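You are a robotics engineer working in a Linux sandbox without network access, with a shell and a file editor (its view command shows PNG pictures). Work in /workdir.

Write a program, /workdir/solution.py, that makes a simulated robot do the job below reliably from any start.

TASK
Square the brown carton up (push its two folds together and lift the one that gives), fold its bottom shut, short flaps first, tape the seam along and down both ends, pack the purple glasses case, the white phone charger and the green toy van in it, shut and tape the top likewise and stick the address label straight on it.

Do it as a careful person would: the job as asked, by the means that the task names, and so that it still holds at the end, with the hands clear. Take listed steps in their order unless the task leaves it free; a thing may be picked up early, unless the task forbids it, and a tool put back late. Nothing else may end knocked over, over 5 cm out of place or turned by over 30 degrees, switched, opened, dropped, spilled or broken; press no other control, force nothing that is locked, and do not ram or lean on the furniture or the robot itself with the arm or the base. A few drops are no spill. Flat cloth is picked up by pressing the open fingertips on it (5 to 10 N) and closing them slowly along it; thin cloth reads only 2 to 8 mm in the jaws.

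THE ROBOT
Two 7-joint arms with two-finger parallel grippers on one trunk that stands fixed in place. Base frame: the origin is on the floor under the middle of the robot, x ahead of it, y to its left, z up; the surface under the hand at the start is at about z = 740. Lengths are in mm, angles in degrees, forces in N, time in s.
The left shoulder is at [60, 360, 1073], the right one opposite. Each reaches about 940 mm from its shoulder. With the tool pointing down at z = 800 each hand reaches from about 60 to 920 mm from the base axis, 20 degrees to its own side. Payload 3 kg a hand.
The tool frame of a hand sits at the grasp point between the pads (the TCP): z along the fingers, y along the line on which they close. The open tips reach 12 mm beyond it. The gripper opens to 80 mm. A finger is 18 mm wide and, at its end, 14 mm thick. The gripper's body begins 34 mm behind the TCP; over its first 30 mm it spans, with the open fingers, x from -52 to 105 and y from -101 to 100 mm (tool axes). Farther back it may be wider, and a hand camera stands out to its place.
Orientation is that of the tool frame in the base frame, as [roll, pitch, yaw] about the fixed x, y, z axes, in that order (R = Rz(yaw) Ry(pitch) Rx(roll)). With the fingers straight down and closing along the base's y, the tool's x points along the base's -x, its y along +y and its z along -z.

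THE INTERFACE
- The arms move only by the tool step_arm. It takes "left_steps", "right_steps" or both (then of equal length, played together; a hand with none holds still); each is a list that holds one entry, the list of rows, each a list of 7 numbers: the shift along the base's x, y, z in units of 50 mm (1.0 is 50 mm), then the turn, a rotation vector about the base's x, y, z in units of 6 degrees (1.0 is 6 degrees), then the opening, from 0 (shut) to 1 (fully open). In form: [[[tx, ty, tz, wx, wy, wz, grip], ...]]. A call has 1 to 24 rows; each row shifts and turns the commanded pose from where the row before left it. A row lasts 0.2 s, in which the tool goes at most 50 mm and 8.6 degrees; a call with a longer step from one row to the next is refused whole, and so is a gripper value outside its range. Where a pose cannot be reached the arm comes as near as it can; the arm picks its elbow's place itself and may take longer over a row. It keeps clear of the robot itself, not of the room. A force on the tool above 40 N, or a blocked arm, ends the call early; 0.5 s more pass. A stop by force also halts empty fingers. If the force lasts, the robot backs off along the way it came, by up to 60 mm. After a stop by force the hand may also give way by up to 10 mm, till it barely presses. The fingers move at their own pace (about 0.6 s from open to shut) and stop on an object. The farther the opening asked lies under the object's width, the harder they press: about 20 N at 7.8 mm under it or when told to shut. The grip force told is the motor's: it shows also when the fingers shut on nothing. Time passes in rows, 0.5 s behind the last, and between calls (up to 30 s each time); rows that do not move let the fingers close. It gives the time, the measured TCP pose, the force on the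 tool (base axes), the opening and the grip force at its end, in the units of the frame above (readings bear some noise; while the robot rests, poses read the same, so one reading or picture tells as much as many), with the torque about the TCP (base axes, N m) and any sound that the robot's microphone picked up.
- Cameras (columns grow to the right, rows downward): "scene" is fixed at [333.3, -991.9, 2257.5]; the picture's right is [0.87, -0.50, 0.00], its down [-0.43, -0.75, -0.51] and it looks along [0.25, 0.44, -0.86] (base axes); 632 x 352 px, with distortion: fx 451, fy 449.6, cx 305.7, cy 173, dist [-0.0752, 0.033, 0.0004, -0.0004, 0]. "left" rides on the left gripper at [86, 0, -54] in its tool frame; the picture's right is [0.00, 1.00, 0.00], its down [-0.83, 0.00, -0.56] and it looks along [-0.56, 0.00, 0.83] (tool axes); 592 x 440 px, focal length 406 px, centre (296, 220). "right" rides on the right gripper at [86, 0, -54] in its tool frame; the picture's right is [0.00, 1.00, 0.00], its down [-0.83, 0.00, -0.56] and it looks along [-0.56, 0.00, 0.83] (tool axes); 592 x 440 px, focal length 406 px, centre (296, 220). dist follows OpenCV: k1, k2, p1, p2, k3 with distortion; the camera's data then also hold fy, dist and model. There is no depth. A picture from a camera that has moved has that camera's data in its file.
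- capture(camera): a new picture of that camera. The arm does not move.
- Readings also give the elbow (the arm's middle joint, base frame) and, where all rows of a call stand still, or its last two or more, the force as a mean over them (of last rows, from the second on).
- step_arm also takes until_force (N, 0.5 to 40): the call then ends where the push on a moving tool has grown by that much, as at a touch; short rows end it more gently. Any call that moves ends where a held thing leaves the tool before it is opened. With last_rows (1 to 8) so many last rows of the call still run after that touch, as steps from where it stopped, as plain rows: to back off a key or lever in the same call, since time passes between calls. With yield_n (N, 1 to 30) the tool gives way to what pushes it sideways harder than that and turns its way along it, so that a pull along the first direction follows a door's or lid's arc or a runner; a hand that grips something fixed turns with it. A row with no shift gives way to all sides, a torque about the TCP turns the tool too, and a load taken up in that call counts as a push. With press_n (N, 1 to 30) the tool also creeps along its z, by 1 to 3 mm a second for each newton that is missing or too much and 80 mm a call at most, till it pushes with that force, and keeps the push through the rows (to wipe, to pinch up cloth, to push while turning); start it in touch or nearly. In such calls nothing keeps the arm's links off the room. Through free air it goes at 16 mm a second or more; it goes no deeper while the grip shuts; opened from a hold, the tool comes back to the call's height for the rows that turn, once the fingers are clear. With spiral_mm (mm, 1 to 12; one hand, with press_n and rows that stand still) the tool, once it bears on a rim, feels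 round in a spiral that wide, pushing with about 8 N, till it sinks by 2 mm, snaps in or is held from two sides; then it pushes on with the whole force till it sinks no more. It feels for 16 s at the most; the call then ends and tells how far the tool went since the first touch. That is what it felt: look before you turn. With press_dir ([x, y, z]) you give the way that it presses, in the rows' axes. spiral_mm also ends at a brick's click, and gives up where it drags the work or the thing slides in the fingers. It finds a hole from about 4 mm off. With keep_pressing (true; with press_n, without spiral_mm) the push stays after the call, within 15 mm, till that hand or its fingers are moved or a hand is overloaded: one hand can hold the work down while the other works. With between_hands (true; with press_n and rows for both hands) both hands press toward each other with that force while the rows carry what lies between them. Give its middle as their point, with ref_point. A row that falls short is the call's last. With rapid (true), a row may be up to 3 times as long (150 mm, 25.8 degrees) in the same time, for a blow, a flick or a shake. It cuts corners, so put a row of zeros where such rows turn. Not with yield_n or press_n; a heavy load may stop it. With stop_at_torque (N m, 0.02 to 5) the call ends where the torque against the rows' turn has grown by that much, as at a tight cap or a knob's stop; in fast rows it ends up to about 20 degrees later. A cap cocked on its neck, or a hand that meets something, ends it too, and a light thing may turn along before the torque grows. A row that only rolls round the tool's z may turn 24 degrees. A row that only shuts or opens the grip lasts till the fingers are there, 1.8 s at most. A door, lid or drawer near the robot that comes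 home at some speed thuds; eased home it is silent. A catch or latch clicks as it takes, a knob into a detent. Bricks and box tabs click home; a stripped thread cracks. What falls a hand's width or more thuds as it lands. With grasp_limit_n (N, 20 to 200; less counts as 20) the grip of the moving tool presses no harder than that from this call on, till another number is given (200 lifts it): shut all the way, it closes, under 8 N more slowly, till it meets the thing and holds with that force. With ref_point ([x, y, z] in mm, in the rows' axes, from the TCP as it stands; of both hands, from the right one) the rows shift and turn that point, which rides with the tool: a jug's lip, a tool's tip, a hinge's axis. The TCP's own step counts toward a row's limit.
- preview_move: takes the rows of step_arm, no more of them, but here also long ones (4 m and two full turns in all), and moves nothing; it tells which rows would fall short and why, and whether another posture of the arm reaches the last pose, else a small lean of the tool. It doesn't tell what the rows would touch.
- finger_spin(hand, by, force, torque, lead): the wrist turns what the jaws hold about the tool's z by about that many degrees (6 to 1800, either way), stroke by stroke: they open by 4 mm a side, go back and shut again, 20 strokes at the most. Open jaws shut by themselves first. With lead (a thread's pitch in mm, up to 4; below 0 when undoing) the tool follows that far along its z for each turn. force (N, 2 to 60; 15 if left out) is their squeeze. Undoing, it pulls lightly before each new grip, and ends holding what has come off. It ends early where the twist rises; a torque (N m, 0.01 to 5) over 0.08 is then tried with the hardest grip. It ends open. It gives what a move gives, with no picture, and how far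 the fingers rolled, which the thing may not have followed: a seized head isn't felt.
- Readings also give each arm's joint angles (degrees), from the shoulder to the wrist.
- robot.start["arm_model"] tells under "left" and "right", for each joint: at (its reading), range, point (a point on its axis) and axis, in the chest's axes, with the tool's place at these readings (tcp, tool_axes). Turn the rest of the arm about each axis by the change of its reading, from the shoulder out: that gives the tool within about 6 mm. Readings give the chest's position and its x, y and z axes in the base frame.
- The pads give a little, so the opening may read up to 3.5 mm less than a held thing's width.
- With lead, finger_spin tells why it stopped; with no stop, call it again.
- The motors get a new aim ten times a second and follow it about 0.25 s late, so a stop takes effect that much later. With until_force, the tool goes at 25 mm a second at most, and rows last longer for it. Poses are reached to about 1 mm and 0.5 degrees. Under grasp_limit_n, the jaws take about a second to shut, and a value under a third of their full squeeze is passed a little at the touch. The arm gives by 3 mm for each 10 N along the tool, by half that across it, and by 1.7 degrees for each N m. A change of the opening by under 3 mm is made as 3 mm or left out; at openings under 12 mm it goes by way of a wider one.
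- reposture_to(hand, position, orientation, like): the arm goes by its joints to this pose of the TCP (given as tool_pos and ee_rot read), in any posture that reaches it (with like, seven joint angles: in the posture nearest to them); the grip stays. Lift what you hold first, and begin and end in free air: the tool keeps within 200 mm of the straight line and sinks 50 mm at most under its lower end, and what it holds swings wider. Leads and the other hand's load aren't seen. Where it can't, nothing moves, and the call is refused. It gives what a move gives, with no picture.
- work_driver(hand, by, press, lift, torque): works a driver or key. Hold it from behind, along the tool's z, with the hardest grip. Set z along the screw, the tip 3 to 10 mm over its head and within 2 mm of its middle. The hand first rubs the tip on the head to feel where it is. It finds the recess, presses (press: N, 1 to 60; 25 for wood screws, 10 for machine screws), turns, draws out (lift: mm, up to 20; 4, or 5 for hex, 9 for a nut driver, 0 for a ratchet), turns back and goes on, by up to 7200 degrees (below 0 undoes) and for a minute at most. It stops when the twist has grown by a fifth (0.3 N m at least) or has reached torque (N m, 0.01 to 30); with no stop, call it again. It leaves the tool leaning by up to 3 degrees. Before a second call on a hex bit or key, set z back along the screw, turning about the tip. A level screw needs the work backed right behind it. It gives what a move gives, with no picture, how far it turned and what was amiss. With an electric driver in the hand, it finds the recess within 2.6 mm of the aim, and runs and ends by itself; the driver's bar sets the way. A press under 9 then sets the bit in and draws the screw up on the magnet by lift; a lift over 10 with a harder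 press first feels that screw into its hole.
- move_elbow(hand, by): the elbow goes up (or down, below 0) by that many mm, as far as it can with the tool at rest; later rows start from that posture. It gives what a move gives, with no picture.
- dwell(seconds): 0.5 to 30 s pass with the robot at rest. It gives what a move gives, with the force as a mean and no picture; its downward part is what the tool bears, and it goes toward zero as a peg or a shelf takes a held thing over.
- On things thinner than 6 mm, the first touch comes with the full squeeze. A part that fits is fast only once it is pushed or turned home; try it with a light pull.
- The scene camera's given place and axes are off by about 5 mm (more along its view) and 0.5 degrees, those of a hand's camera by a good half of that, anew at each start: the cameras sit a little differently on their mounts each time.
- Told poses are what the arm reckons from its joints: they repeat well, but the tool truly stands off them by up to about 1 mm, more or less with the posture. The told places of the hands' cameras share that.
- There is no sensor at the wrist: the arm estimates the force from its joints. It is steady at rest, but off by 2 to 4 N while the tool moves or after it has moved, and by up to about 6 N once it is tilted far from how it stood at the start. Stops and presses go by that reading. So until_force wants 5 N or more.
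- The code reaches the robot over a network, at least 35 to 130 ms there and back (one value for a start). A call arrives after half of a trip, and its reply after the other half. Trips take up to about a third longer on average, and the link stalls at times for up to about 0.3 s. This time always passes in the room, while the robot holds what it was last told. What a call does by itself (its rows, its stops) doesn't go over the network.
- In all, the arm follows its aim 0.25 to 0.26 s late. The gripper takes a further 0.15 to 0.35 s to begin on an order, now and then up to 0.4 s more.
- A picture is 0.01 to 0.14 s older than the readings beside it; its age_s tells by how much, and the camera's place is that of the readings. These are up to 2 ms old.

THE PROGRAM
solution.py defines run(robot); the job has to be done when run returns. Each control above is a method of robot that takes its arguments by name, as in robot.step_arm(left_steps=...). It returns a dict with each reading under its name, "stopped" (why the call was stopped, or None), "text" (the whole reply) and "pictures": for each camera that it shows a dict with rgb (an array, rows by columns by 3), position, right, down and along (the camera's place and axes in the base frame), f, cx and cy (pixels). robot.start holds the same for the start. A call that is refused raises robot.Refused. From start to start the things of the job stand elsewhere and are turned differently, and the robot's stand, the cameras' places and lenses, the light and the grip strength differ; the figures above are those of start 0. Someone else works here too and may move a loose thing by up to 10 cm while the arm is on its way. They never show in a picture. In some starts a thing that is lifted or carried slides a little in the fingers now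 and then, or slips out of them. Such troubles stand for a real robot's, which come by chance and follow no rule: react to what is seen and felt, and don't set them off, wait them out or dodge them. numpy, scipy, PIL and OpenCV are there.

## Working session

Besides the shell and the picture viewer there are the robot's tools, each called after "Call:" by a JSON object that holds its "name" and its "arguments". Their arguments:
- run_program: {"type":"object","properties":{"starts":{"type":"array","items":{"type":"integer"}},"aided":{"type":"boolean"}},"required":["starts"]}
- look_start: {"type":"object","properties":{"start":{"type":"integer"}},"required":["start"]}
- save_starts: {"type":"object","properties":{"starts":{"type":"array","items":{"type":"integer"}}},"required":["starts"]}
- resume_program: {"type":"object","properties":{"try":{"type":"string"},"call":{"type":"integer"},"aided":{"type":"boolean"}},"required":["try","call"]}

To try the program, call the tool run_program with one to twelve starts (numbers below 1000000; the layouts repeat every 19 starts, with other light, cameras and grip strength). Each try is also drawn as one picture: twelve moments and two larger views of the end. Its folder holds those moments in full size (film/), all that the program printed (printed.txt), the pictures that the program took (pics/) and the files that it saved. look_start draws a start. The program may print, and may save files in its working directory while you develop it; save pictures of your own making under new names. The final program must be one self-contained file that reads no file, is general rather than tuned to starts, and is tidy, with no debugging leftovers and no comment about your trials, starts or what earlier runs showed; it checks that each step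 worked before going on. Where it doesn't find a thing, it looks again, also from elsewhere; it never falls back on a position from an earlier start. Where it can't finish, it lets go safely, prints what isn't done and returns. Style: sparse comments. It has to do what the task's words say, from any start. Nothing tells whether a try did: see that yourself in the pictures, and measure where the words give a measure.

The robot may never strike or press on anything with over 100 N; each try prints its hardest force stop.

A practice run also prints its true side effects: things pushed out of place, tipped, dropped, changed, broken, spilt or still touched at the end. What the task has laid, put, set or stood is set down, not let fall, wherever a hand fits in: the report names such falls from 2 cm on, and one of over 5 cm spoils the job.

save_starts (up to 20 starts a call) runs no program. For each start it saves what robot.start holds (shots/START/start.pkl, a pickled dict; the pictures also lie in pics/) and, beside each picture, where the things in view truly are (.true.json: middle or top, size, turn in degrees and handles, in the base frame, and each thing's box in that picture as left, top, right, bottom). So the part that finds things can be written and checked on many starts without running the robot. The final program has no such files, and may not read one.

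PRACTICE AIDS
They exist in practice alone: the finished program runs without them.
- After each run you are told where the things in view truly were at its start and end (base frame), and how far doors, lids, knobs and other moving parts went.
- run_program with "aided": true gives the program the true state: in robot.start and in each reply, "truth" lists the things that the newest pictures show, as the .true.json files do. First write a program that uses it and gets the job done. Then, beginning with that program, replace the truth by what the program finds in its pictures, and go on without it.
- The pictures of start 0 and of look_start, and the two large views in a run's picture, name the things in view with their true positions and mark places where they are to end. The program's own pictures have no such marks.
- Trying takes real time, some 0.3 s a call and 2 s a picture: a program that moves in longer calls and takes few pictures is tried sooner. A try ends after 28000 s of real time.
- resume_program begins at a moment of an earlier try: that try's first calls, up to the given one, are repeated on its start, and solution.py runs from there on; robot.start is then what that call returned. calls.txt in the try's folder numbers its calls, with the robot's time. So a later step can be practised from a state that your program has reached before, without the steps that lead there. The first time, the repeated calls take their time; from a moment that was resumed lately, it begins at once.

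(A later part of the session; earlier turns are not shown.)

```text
truly, at the start (base frame, mm): brown carton middle [740.0, -227.0, 742.0], turned -81.0 degrees; purple glasses case middle [644.0, -7.0, 758.0], turned 17.0 degrees; brown carton inside top [696.0, -234.0, 828.0], turned -81.0 degrees; white phone charger middle [675.0, 161.0, 754.0], turned 162.0 degrees; green toy van middle [782.0, 77.0, 759.0], turned 70.0 degrees; address label middle [888.0, 115.0, 815.0], turned -76.0 degrees; brown carton back bottom flap middle [673.0, -409.0, 752.0], turned to 0.0 degrees (shut 90.0, open 0.0); brown carton front bottom flap middle [648.0, -241.0, 742.0], turned to 0.0 degrees (shut 90.0, open 0.0); brown carton left bottom flap middle [646.0, -206.0, 749.0], turned to 0.0 degrees (shut 90.0, open 0.0); brown carton right bottom flap middle [682.0, -444.0, 745.0], turned to -0.0 degrees (shut 90.0, open 0.0); brown carton back wall middle [766.0, -395.0, 752.0], turned to 178.0 degrees (shut 90.0, open 0.0); brown carton left wall middle [735.0, -193.0, 749.0], turned to 2.0 degrees (shut 90.0, open 0.0); brown carton back top flap middle [859.0, -381.0, 752.0], turned to 0.0 degrees (shut 90.0, open 0.0); brown carton front top flap middle [833.0, -213.0, 742.0], turned to 0.0 degrees (shut 90.0, open 0.0); brown carton left top flap middle [824.0, -179.0, 749.0], turned to 0.0 degrees (shut 90.0, open 0.0); label feeder middle [913.0, 122.0, 777.0], turned -76.0 degrees
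truly, at the end (base frame, mm): brown carton middle [649.0, -216.0, 792.0], turned -180.0 degrees; address label middle [643.0, -170.0, 845.0], turned -90.0 degrees; brown carton back top flap middle [645.0, -85.0, 843.0], turned to 90.2 degrees (shut 90.0, open 0.0); brown carton right top flap middle [568.0, -128.0, 839.0], turned to 89.9 degrees (shut 90.0, open 0.0); brown carton front top flap middle [649.0, -173.0, 843.0], turned to 90.2 degrees (shut 90.0, open 0.0); brown carton left top flap middle [726.0, -130.0, 839.0], turned to 89.9 degrees (shut 90.0, open 0.0); brown carton back wall middle [645.0, -42.0, 792.0], turned to 91.5 degrees (shut 90.0, open 0.0); brown carton right wall middle [525.0, -129.0, 792.0], turned to 88.5 degrees (shut 90.0, open 0.0); brown carton left wall middle [769.0, -129.0, 792.0], turned to 88.5 degrees (shut 90.0, open 0.0)
truly, parts that move: brown carton back bottom flap turns from 90 (shut) to 0 (open) degrees: 0 at the start, -27.1 to 90.3 on the way, 90 at the end; brown carton front bottom flap turns from 90 (shut) to 0 (open) degrees: 0 at the start, 0 to 90.3 on the way, 90 at the end; brown carton left bottom flap turns from 90 (shut) to 0 (open) degrees: 0 at the start, -58.2 to 159.9 on the way, 89.7 at the end; brown carton right bottom flap turns from 90 (shut) to 0 (open) degrees: -0 at the start, -31.2 to 163.8 on the way, 89.7 at the end; brown carton back wall turns from 90 (shut) to 0 (open) degrees: 178 at the start, 45.6 to 178 on the way, 91.5 at the end; brown carton left wall turns from 90 (shut) to 0 (open) degrees: 2 at the start, 2 to 134.4 on the way, 88.5 at the end; brown carton back top flap turns from 90 (shut) to 0 (open) degrees: 0 at the start, -60.8 to 90.3 on the way, 90.2 at the end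; brown carton front top flap turns from 90 (shut) to 0 (open) degrees: 0 at the start, -44.2 to 90.3 on the way, 90.2 at the end
FAILED tape_top stopped in row 12 (right hand): the held thing left the tool; the commanded pose is now the measured one
ALL DONE 810

start 163: the program ran to its end; ended at 851 s after 402 calls; force stops 0; side effects: none; picture: runs/054_start163/film.png
truly, at the start (base frame, mm): brown carton middle [698.0, -128.0, 742.0], turned -100.0 degrees; purple glasses case middle [647.0, 77.0, 758.0], turned -8.0 degrees; brown carton inside top [654.0, -120.0, 828.0], turned -100.0 degrees; white phone charger middle [619.0, 171.0, 754.0], turned -45.0 degrees; green toy van middle [703.0, 211.0, 759.0], turned -92.0 degrees; address label middle [885.0, 96.0, 815.0], turned -96.0 degrees; brown carton back bottom flap middle [576.0, -279.0, 752.0], turned to 0.0 degrees (shut 90.0, open 0.0); brown carton back wall middle [669.0, -295.0, 752.0], turned to 178.0 degrees (shut 90.0, open 0.0); brown carton front bottom flap middle [606.0, -112.0, 742.0], turned to 0.0 degrees (shut 90.0, open 0.0); brown carton left bottom flap middle [616.0, -78.0, 749.0], turned to 0.0 degrees (shut 90.0, open 0.0); brown carton back top flap middle [761.0, -311.0, 752.0], turned to 0.0 degrees (shut 90.0, open 0.0); brown carton left wall middle [704.0, -93.0, 749.0], turned to 2.0 degrees (shut 90.0, open 0.0); brown carton front top flap middle [790.0, -144.0, 742.0], turned to 0.0 degrees (shut 90.0, open 0.0); brown carton left top flap middle [793.0, -109.0, 749.0], turned to 0.0 degrees (shut 90.0, open 0.0); label feeder middle [911.0, 94.0, 777.0], turned -96.0 degrees
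truly, at the end (base frame, mm): brown carton middle [646.0, -219.0, 792.0], turned 180.0 degrees; address label middle [635.0, -172.0, 845.0], turned -90.0 degrees; brown carton back top flap middle [642.0, -88.0, 843.0], turned to 90.2 degrees (shut 90.0, open 0.0); brown carton right top flap middle [566.0, -131.0, 839.0], turned to 89.9 degrees (shut 90.0, open 0.0); brown carton front top flap middle [646.0, -176.0, 843.0], turned to 90.2 degrees (shut 90.0, open 0.0); brown carton left top flap middle [723.0, -133.0, 839.0], turned to 89.9 degrees (shut 90.0, open 0.0); brown carton back wall middle [642.0, -45.0, 792.0], turned to 91.4 degrees (shut 90.0, open 0.0); brown carton right wall middle [522.0, -132.0, 792.0], turned to 88.6 degrees (shut 90.0, open 0.0); brown carton left wall middle [766.0, -132.0, 792.0], turned to 88.6 degrees (shut 90.0, open 0.0); red tape gun middle [818.0, -503.0, 769.0], turned 10.0 degrees; label feeder middle [911.0, 94.0, 777.0], turned -96.0 degrees
truly, parts that move: brown carton back bottom flap turns from 90 (shut) to 0 (open) degrees: 0 at the start, -13.3 to 90.4 on the way, 90 at the end; brown carton back wall turns from 90 (shut) to 0 (open) degrees: 178 at the start, 46.3 to 178 on the way, 91.4 at the end; brown carton front bottom flap turns from 90 (shut) to 0 (open) degrees: 0 at the start, 0 to 90.3 on the way, 90 at the end; brown carton left bottom flap turns from 90 (shut) to 0 (open) degrees: 0 at the start, -58.1 to 159.8 on the way, 89.7 at the end; brown carton back top flap turns from 90 (shut) to 0 (open) degrees: 0 at the start, -60.7 to 90.3 on the way, 90.2 at the end; brown carton left wall turns from 90 (shut) to 0 (open) degrees: 2 at the start, 2 to 133.7 on the way, 88.6 at the end; brown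 carton front top flap turns from 90 (shut) to 0 (open) degrees: 0 at the start, -44.5 to 90.3 on the way, 90.2 at the end; brown carton left top flap turns from 90 (shut) to 0 (open) degrees: 0 at the start, -1.5 to 124.8 on the way, 89.9 at the end
FAILED tape_top stopped in row 4 (right hand): the held thing left the tool; the commanded pose is now the measured one
ALL DONE 851

start 169: the program ran to its end; ended at 779 s after 352 calls; force stops 0; side effects: none; picture: runs/054_start169/film.png
truly, at the start (base frame, mm): brown carton middle [735.0, -285.0, 742.0], turned -90.0 degrees; purple glasses case middle [737.0, 104.0, 758.0], turned -166.0 degrees; brown carton inside top [690.0, -285.0, 828.0], turned -90.0 degrees; white phone charger middle [680.0, -72.0, 754.0], turned -105.0 degrees; green toy van middle [781.0, -38.0, 759.0], turned -9.0 degrees; address label middle [875.0, -45.0, 815.0], turned -90.0 degrees; brown carton front bottom flap middle [641.0, -285.0, 742.0], turned to 0.0 degrees (shut 90.0, open 0.0); brown carton left bottom flap middle [645.0, -250.0, 749.0], turned to 0.0 degrees (shut 90.0, open 0.0); brown carton back bottom flap middle [641.0, -455.0, 752.0], turned to 0.0 degrees (shut 90.0, open 0.0); brown carton right bottom flap middle [645.0, -490.0, 745.0], turned to -0.0 degrees (shut 90.0, open 0.0); brown carton left wall middle [735.0, -250.0, 749.0], turned to 2.0 degrees (shut 90.0, open 0.0); brown carton back wall middle [735.0, -455.0, 752.0], turned to 178.0 degrees (shut 90.0, open 0.0); label feeder middle [901.0, -45.0, 777.0], turned -90.0 degrees; brown carton left top flap middle [825.0, -250.0, 749.0], turned to 0.0 degrees (shut 90.0, open 0.0); brown carton front top flap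 middle [829.0, -285.0, 742.0], turned to 0.0 degrees (shut 90.0, open 0.0); brown carton back top flap middle [829.0, -455.0, 752.0], turned to 0.0 degrees (shut 90.0, open 0.0)
truly, at the end (base frame, mm): brown carton middle [650.0, -292.0, 792.0], turned -180.0 degrees; address label middle [640.0, -244.0, 845.0], turned -89.0 degrees; brown carton back top flap middle [644.0, -161.0, 843.0], turned to 90.2 degrees (shut 90.0, open 0.0); brown carton right top flap middle [569.0, -204.0, 839.0], turned to 90.0 degrees (shut 90.0, open 0.0); brown carton front top flap middle [650.0, -248.0, 843.0], turned to 90.2 degrees (shut 90.0, open 0.0); brown carton left top flap middle [726.0, -206.0, 839.0], turned to 89.9 degrees (shut 90.0, open 0.0); brown carton back wall middle [644.0, -118.0, 792.0], turned to 92.0 degrees (shut 90.0, open 0.0); brown carton right wall middle [525.0, -205.0, 792.0], turned to 88.0 degrees (shut 90.0, open 0.0); brown carton left wall middle [769.0, -205.0, 792.0], turned to 88.0 degrees (shut 90.0, open 0.0); label feeder middle [901.0, -45.0, 777.0], turned -90.0 degrees
truly, parts that move: brown carton front bottom flap turns from 90 (shut) to 0 (open) degrees: 0 at the start, -0.1 to 90.3 on the way, 90 at the end; brown carton left bottom flap turns from 90 (shut) to 0 (open) degrees: 0 at the start, -58.1 to 163.3 on the way, 89.7 at the end; brown carton back bottom flap turns from 90 (shut) to 0 (open) degrees: 0 at the start, -27.8 to 90.3 on the way, 90 at the end; brown carton right bottom flap turns from 90 (shut) to 0 (open) degrees: -0 at the start, -31.3 to 165.3 on the way, 89.7 at the end; brown carton left wall turns from 90 (shut) to 0 (open) degrees: 2 at the start, 2 to 135 on the way, 88 at the end; brown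 carton back wall turns from 90 (shut) to 0 (open) degrees: 178 at the start, 45 to 178 on the way, 92 at the end; brown carton left top flap turns from 90 (shut) to 0 (open) degrees: 0 at the start, -1.7 to 124.6 on the way, 89.9 at the end; brown carton front top flap turns from 90 (shut) to 0 (open) degrees: 0 at the start, -45.1 to 90.3 on the way, 90.2 at the end
ALL DONE 778

start 170: the program ran to its end; ended at 997 s after 490 calls; force stops 2, the hardest at 40 N; side effects: none; picture: runs/054_start170/film.png
truly, at the start (base frame, mm): brown carton middle [702.0, -265.0, 742.0], turned -80.0 degrees; purple glasses case middle [759.0, -34.0, 758.0], turned 22.0 degrees; brown carton inside top [658.0, -272.0, 828.0], turned -80.0 degrees; white phone charger middle [594.0, -55.0, 754.0], turned 34.0 degrees; green toy van middle [735.0, 140.0, 759.0], turned 68.0 degrees; address label middle [892.0, 64.0, 815.0], turned -90.0 degrees; brown carton left bottom flap middle [607.0, -245.0, 749.0], turned to 0.0 degrees (shut 90.0, open 0.0); brown carton front bottom flap middle [609.0, -280.0, 742.0], turned to 0.0 degrees (shut 90.0, open 0.0); brown carton left wall middle [696.0, -230.0, 749.0], turned to 2.0 degrees (shut 90.0, open 0.0); brown carton back bottom flap middle [638.0, -448.0, 752.0], turned to 0.0 degrees (shut 90.0, open 0.0); brown carton left top flap middle [785.0, -215.0, 749.0], turned to 0.0 degrees (shut 90.0, open 0.0); brown carton back wall middle [730.0, -432.0, 752.0], turned to 178.0 degrees (shut 90.0, open 0.0); brown carton front top flap middle [794.0, -249.0, 742.0], turned to 0.0 degrees (shut 90.0, open 0.0)
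truly, at the end (base frame, mm): brown carton middle [661.0, -218.0, 792.0], turned 174.0 degrees; address label middle [657.0, -169.0, 845.0], turned -97.0 degrees; brown carton back top flap middle [669.0, -87.0, 843.0], turned to 90.1 degrees (shut 90.0, open 0.0); brown carton right top flap middle [589.0, -121.0, 839.0], turned to 89.9 degrees (shut 90.0, open 0.0); brown carton front top flap middle [666.0, -175.0, 843.0], turned to 90.2 degrees (shut 90.0, open 0.0); brown carton back wall middle [674.0, -44.0, 792.0], turned to 92.2 degrees (shut 90.0, open 0.0); brown carton left top flap middle [745.0, -141.0, 839.0], turned to 89.9 degrees (shut 90.0, open 0.0); brown carton right wall middle [546.0, -117.0, 792.0], turned to 87.8 degrees (shut 90.0, open 0.0); brown carton left wall middle [788.0, -144.0, 792.0], turned to 87.8 degrees (shut 90.0, open 0.0); label feeder middle [919.0, 65.0, 777.0], turned -90.0 degrees
truly, parts that move: brown carton left bottom flap turns from 90 (shut) to 0 (open) degrees: 0 at the start, -58.2 to 159.6 on the way, 89.7 at the end; brown carton front bottom flap turns from 90 (shut) to 0 (open) degrees: 0 at the start, 0 to 90.3 on the way, 90 at the end; brown carton left wall turns from 90 (shut) to 0 (open) degrees: 2 at the start, 2 to 134.6 on the way, 87.8 at the end; brown carton back bottom flap turns from 90 (shut) to 0 (open) degrees: 0 at the start, -25.5 to 90.3 on the way, 90 at the end; brown carton left top flap turns from 90 (shut) to 0 (open) degrees: 0 at the start, -1.5 to 123.3 on the way, 89.9 at the end; brown carton back wall turns from 90 (shut) to 0 (open) degrees: 178 at the start, 45.4 to 178 on the way, 92.2 at the end; brown carton front top flap turns from 90 (shut) to 0 (open) degrees: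 0 at the start, -44.9 to 90.3 on the way, 90.2 at the end; brown carton back top flap turns from 90 (shut) to 0 (open) degrees: 0 at the start, -60.8 to 90.3 on the way, 90.1 at the end
FAILED tape_bottom stopped in row 3 (right hand): the force on the tool passed its limit at 40 N (the readings are from after the stop); the commanded pose is now the measured one
FAILED tape_bottom the tape gun could not be picked up
FAILED tape_bottom stopped in row 4 (right hand): the force on the tool passed its limit at 40 N (the readings are from after the stop); the commanded pose is now the measured one
ALL DONE 996

start 176: the program ran to its end; ended at 795 s after 385 calls; force stops 0; side effects: none; picture: runs/054_start176/film.png
truly, at the start (base frame, mm): brown carton middle [735.0, -185.0, 742.0], turned -90.0 degrees; purple glasses case middle [750.0, 209.0, 758.0], turned 165.0 degrees; brown carton inside top [690.0, -185.0, 828.0], turned -90.0 degrees; white phone charger middle [586.0, 60.0, 754.0], turned -84.0 degrees; green toy van middle [751.0, -32.0, 759.0], turned 0.0 degrees; address label middle [875.0, 55.0, 815.0], turned -90.0 degrees; brown carton back bottom flap middle [641.0, -355.0, 752.0], turned to 0.0 degrees (shut 90.0, open 0.0); brown carton back wall middle [735.0, -355.0, 752.0], turned to 178.0 degrees (shut 90.0, open 0.0); brown carton front bottom flap middle [641.0, -185.0, 742.0], turned to 0.0 degrees (shut 90.0, open 0.0); brown carton left bottom flap middle [645.0, -150.0, 749.0], turned to 0.0 degrees (shut 90.0, open 0.0); brown carton back top flap middle [829.0, -355.0, 752.0], turned to 0.0 degrees (shut 90.0, open 0.0); brown carton left wall middle [735.0, -150.0, 749.0], turned to 2.0 degrees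 (shut 90.0, open 0.0); red tape gun middle [749.0, -596.0, 769.0], turned 10.0 degrees; brown carton front top flap middle [829.0, -185.0, 742.0], turned to 0.0 degrees (shut 90.0, open 0.0); brown carton left top flap middle [825.0, -150.0, 749.0], turned to 0.0 degrees (shut 90.0, open 0.0)
truly, at the end (base frame, mm): brown carton middle [648.0, -215.0, 792.0], turned 180.0 degrees; address label middle [637.0, -171.0, 845.0], turned -90.0 degrees; brown carton back top flap middle [642.0, -85.0, 843.0], turned to 90.2 degrees (shut 90.0, open 0.0); brown carton right top flap middle [566.0, -127.0, 839.0], turned to 89.9 degrees (shut 90.0, open 0.0); brown carton front top flap middle [648.0, -172.0, 843.0], turned to 90.2 degrees (shut 90.0, open 0.0); brown carton left top flap middle [724.0, -130.0, 839.0], turned to 89.9 degrees (shut 90.0, open 0.0); brown carton back wall middle [642.0, -42.0, 792.0], turned to 92.0 degrees (shut 90.0, open 0.0); brown carton right wall middle [523.0, -128.0, 792.0], turned to 88.0 degrees (shut 90.0, open 0.0); brown carton left wall middle [767.0, -129.0, 792.0], turned to 88.0 degrees (shut 90.0, open 0.0); label feeder middle [901.0, 55.0, 777.0], turned -90.0 degrees; red tape gun middle [752.0, -598.0, 769.0], turned 9.0 degrees
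truly, parts that move: brown carton back bottom flap turns from 90 (shut) to 0 (open) degrees: 0 at the start, -28.8 to 90.3 on the way, 90 at the end; brown carton back wall turns from 90 (shut) to 0 (open) degrees: 178 at the start, 45.8 to 178 on the way, 92 at the end; brown carton front bottom flap turns from 90 (shut) to 0 (open) degrees: 0 at the start, -0.2 to 90.3 on the way, 90 at the end; brown carton left bottom flap turns from 90 (shut) to 0 (open) degrees: 0 at the start, -57.9 to 158.6 on the way, 89.7 at the end; brown carton back top flap turns from 90 (shut) to 0 (open) degrees: 0 at the start, -60.6 to 90.3 on the way, 90.2 at the end; brown carton left wall turns from 90 (shut) to 0 (open) degrees: 2 at the start, 2 to 134.2 on the way, 88 at the end; brown carton front top flap turns from 90 (shut) to 0 (open) degrees: 0 at the start, -44.7 to 90.3 on the way, 90.2 at the end; brown carton left top flap turns from 90 (shut) to 0 (open) degrees: 0 at the start, -1.6 to 123.4 on the way, 89.9 at the end
FAILED tape_bottom stopped in row 14 (right hand): the held thing left the tool; the commanded pose is now the measured one
ALL DONE 794

start 177: the program ran to its end; ended at 760 s after 353 calls; force stops 0; side effects: none; picture: runs/054_start177/film.png
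truly, at the start (base frame, mm): brown carton middle [735.0, -285.0, 742.0], turned -90.0 degrees; purple glasses case middle [706.0, -63.0, 758.0], turned -179.0 degrees; brown carton inside top [690.0, -285.0, 828.0], turned -90.0 degrees; white phone charger middle [687.0, 76.0, 754.0], turned 103.0 degrees; green toy van middle [788.0, 75.0, 759.0], turned 22.0 degrees; address label middle [875.0, -45.0, 815.0], turned -90.0 degrees; brown carton front bottom flap middle [641.0, -285.0, 742.0], turned to 0.0 degrees (shut 90.0, open 0.0); brown carton left bottom flap middle [645.0, -250.0, 749.0], turned to 0.0 degrees (shut 90.0, open 0.0); brown carton back bottom flap middle [641.0, -455.0, 752.0], turned to 0.0 degrees (shut 90.0, open 0.0); brown carton right bottom flap middle [645.0, -490.0, 745.0], turned to -0.0 degrees (shut 90.0, open 0.0); brown carton left wall middle [735.0, -250.0, 749.0], turned to 2.0 degrees (shut 90.0, open 0.0); brown carton back wall middle [735.0, -455.0, 752.0], turned to 178.0 degrees (shut 90.0, open 0.0)
truly, at the end (base frame, mm): brown carton middle [649.0, -289.0, 792.0], turned -180.0 degrees; address label middle [640.0, -245.0, 845.0], turned -90.0 degrees; brown carton back top flap middle [642.0, -158.0, 843.0], turned to 90.2 degrees (shut 90.0, open 0.0); brown carton right top flap middle [567.0, -201.0, 839.0], turned to 89.9 degrees (shut 90.0, open 0.0); brown carton front top flap middle [649.0, -245.0, 843.0], turned to 90.2 degrees (shut 90.0, open 0.0); brown carton left top flap middle [724.0, -203.0, 839.0], turned to 89.9 degrees (shut 90.0, open 0.0); brown carton back wall middle [642.0, -115.0, 792.0], turned to 92.2 degrees (shut 90.0, open 0.0); brown carton right wall middle [524.0,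 -202.0, 792.0], turned to 87.8 degrees (shut 90.0, open 0.0); brown carton left wall middle [767.0, -201.0, 792.0], turned to 87.8 degrees (shut 90.0, open 0.0); label feeder middle [901.0, -45.0, 777.0], turned -90.0 degrees
truly, parts that move: brown carton front bottom flap turns from 90 (shut) to 0 (open) degrees: 0 at the start, -0.3 to 90.3 on the way, 90 at the end; brown carton left bottom flap turns from 90 (shut) to 0 (open) degrees: 0 at the start, -58.3 to 165.2 on the way, 89.7 at the end; brown carton back bottom flap turns from 90 (shut) to 0 (open) degrees: 0 at the start, -12.7 to 90.3 on the way, 90 at the end; brown carton right bottom flap turns from 90 (shut) to 0 (open) degrees: -0 at the start, -31.2 to 164.5 on the way, 89.7 at the end; brown carton left wall turns from 90 (shut) to 0 (open) degrees: 2 at the start, 2 to 134.7 on the way, 87.8 at the end; brown carton back wall turns from 90 (shut) to 0 (open) degrees: 178 at the start, 45.3 to 178 on the way, 92.2 at the end; brown carton left top flap turns from 90 (shut) to 0 (open) degrees: 0 at the start, -1.8 to 124.6 on the way, 89.9 at the end; brown carton front top flap turns from 90 (shut) to 0 (open) degrees: 0 at the start, -45.3 to 90.3 on the way, 90.2 at the end
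ALL DONE 760
```

```bash
cd /workdir; cp -r src dev/src_054; cat dev/tails.py; python3 dev/tails.py 054; dev/lg 054 - | grep -v "TOUCH" | cut -c1-200 | grep -v "^ survey"
```

```text
"""tails.py RUNGLOB : rectified end walls from the check_tails pictures"""
import sys,glob,json,re
for f in('p1_base','p2_vision'): exec(open(f'/workdir/src/{f}.py').read())
def load(f):
    j=json.load(open(f[:-4]+'.json')); j['rgb']=cv2.imread(f)[...,::-1]; return j
rows=[]
for d in sorted(glob.glob(f'/workdir/runs/{sys.argv[1]}*')):
    L=open(d+'/log.txt').read().split('\n'); cal={h:calibrate(load(sorted(glob.glob(f'{d}/v*{h}.png'))[0])) for h in 'lr'}; tiles=[]
    for i,l in enumerate(L):
        if l.startswith(('   tail','   redness')) and not L[i-1].startswith(('   tail','   redness')):
            n=int(L[i-1].split()[0]); see=next(x for x in L[i:] if 'see carton' in x); q=[float(x) for x in re.search(r'\[(.*?)\]',see)[1].split()]
            stage=[x for x in L[:i] if x.startswith('== ') and 'done' not in x][-1]
            top=(HIGH_RIM if 'bottom' in stage else LOW_RIM)+1.5*BOARD; G=rot(Z,q[2])
            for k,h,s in ((1,'l',-1),(2,'r',1)):
                v=View(load(f'{d}/v{n+k:03d}{h}.png'),cal[h]); zz,yy=np.mgrid[10:-110:-1,-60:60:1.]
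                P=np.stack([zz*0+s*123.5,yy,zz],-1)@G.T+at(q,top); im=sample(v.rgb,v.project(P))
                red=np.log((im[...,0]+.005)/(im[...,1]+.005)); c=red[:,50:70].mean(1)-np.r_[red[:,5:25].T,red[:,95:115].T].mean(0)
                on=c>.5*np.median(c[22:38]); end=next((k for k in range(22,120) if not on[k:k+3].any()),120)-10
                im=np.uint8(np.clip(im/im[20:].mean()*110,0,255))[...,::-1].copy()
                for z in (0,25,50,75): cv2.line(im,(0,10+z),(10,10+z),(255,255,255))
                cv2.putText(im,f'{d[-3:]} {stage[8]}{"nf"[s>0]} {end}',(2,116),0,.4,(0,255,255)); tiles.append(im)
    if tiles: rows.append(np.hstack((tiles+[tiles[0]*0]*6)[:6]))
rows+=[rows[0]*0]*(len(rows)%2)
cv2.imwrite('/workdir/pics/m.png',np.hstack([np.vstack(rows[:len(rows)//2]),np.vstack(rows[len(rows)//2:])]))
# 054_start115
survey    see label 0.75 [854.8  92.7 -11.6] true ([860.0, 93.0, 815.0], -101.0, 0) 0.1s
# 054_start122
pack_charger 210 t454 take:209 L 634,178,815 F2,-1,0 g35.9/0 |btf-45 ftf-45 @652,-170,746 bl-89 stopped in row 4 (left hand): the held thing left the tool; the commanded pose is now the measured one
pack_charger FAILED stopped in row 4 (left hand): the held thing left the tool; the commanded pose is now the measured one
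# 054_start124
tape_top 304 t676 put:219 R 779,-611,900 F1,-1,0 g0.0/21 |btf90 ftf90 ltf90 rtf90 @656,-128,746 bl-88 stopped in row 12 (right hand): the held thing left the tool; the commanded pose is now the measur
tape_top FAILED stopped in row 12 (right hand): the held thing left the tool; the commanded pose is now the measured one
tape_top 357 t790 tape:584 L 575,-129,857 F2,-1,2 g80.0/0 |btf90 ftf90 ltf90 rtf90 @656,-128,843 tf1 stopped in row 10 (left hand): the force on the tool passed its limit at 40 N (the readings are fro
tape_top FAILED stopped in row 10 (left hand): the force on the tool passed its limit at 40 N (the readings are from after the stop); the commanded pose is now the measured one
tape_top 408 t895 put:219 R 778,-609,898 F0,-1,1 g0.0/20 |btf90 ftf90 ltf90 rtf90 @660,-128,843 tf1 stopped in row 12 (right hand): the held thing left the tool; the commanded pose is now the measured
tape_top FAILED stopped in row 12 (right hand): the held thing left the tool; the commanded pose is now the measured one
# 054_start152
clear_table 9 t17 take:209 L 760,87,821 F0,-1,0 g0.0/0 | @672,-302,747 bf81 stopped in row 4 (left hand): the held thing left the tool; the commanded pose is now the measured one
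clear_table FAILED stopped in row 4 (left hand): the held thing left the tool; the commanded pose is now the measured one
tape_top 301 t636 take_gun:552 R 604,-562,907 F1,2,4 g0.0/24 |btf85 ftf84 ltf90 rtf90 @648,-129,742 bf0 stopped in row 18 (right hand): the held thing left the tool; the commanded pose is now the meas
tape_top FAILED stopped in row 18 (right hand): the held thing left the tool; the commanded pose is now the measured one
tape_top    see tape gun 0.14 [ 647.  -636.6   15.2] true ([786.0, -623.0, 769.0], -8.0, 0) 0.0s
tape_top 372 t779 put:219 R 740,-632,900 F2,2,-1 g0.0/24 |btf90 ftf90 ltf90 rtf90 @650,-129,843 tf1 heard: thud stopped in row 12 (right hand): the held thing left the tool; the commanded pose is now 
tape_top FAILED stopped in row 12 (right hand): the held thing left the tool; the commanded pose is now the measured one
# 054_start157
# 054_start159
pack_van 240 t512 take:205 L 766,130,774 F0,0,2 g34.3/40 |btf-45 ftf-45 @654,-132,742 bf0 stopped in row 2 (left hand): the force on the tool passed its limit at 40 N (the readings are from after the 
pack_van FAILED stopped in row 2 (left hand): the force on the tool passed its limit at 40 N (the readings are from after the stop); the commanded pose is now the measured one
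# 054_start162
tape_top 283 t617 take_gun:552 R 681,-570,860 F0,0,0 g0.0/32 |btf85 ftf84 ltf90 rtf90 @648,-129,742 bf0 stopped in row 12 (right hand): the held thing left the tool; the commanded pose is now the meas
tape_top FAILED stopped in row 12 (right hand): the held thing left the tool; the commanded pose is now the measured one
# 054_start163
tape_top 290 t620 take_gun:552 R 761,-516,816 F-1,-2,1 g0.0/22 |btf85 ftf84 ltf90 rtf90 @647,-131,742 bf0 stopped in row 4 (right hand): the held thing left the tool; the commanded pose is now the mea
tape_top FAILED stopped in row 4 (right hand): the held thing left the tool; the commanded pose is now the measured one
# 054_start169
survey    see toy van 0.76 [778.6 -38.  173.1] true ([781.0, -38.0, 759.0], -9.0, 0) 0.2s
# 054_start170
tape_bottom 120 t254 take:203 R 838,-602,807 F1,0,2 g49.9/0 |bbf78 fbf80 @671,-132,927 bf-7 stopped in row 3 (right hand): the force on the tool passed its limit at 40 N (the readings are from after t
tape_bottom FAILED stopped in row 3 (right hand): the force on the tool passed its limit at 40 N (the readings are from after the stop); the commanded pose is now the measured one
tape_bottom FAILED the tape gun could not be picked up
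tape_bottom 191 t379 take:203 R 842,-586,801 F1,1,3 g49.9/0 |bbf78 fbf78 @672,-134,927 bf-7 stopped in row 4 (right hand): the force on the tool passed its limit at 40 N (the readings are from after t
tape_bottom FAILED stopped in row 4 (right hand): the force on the tool passed its limit at 40 N (the readings are from after the stop); the commanded pose is now the measured one
# 054_start176
tape_bottom 106 t224 take_gun:552 R 648,-562,892 F-1,-1,0 g0.0/29 |bbf85 fbf86 @650,-134,927 bf0 stopped in row 14 (right hand): the held thing left the tool; the commanded pose is now the measured on
tape_bottom FAILED stopped in row 14 (right hand): the held thing left the tool; the commanded pose is now the measured one
# 054_start177
```

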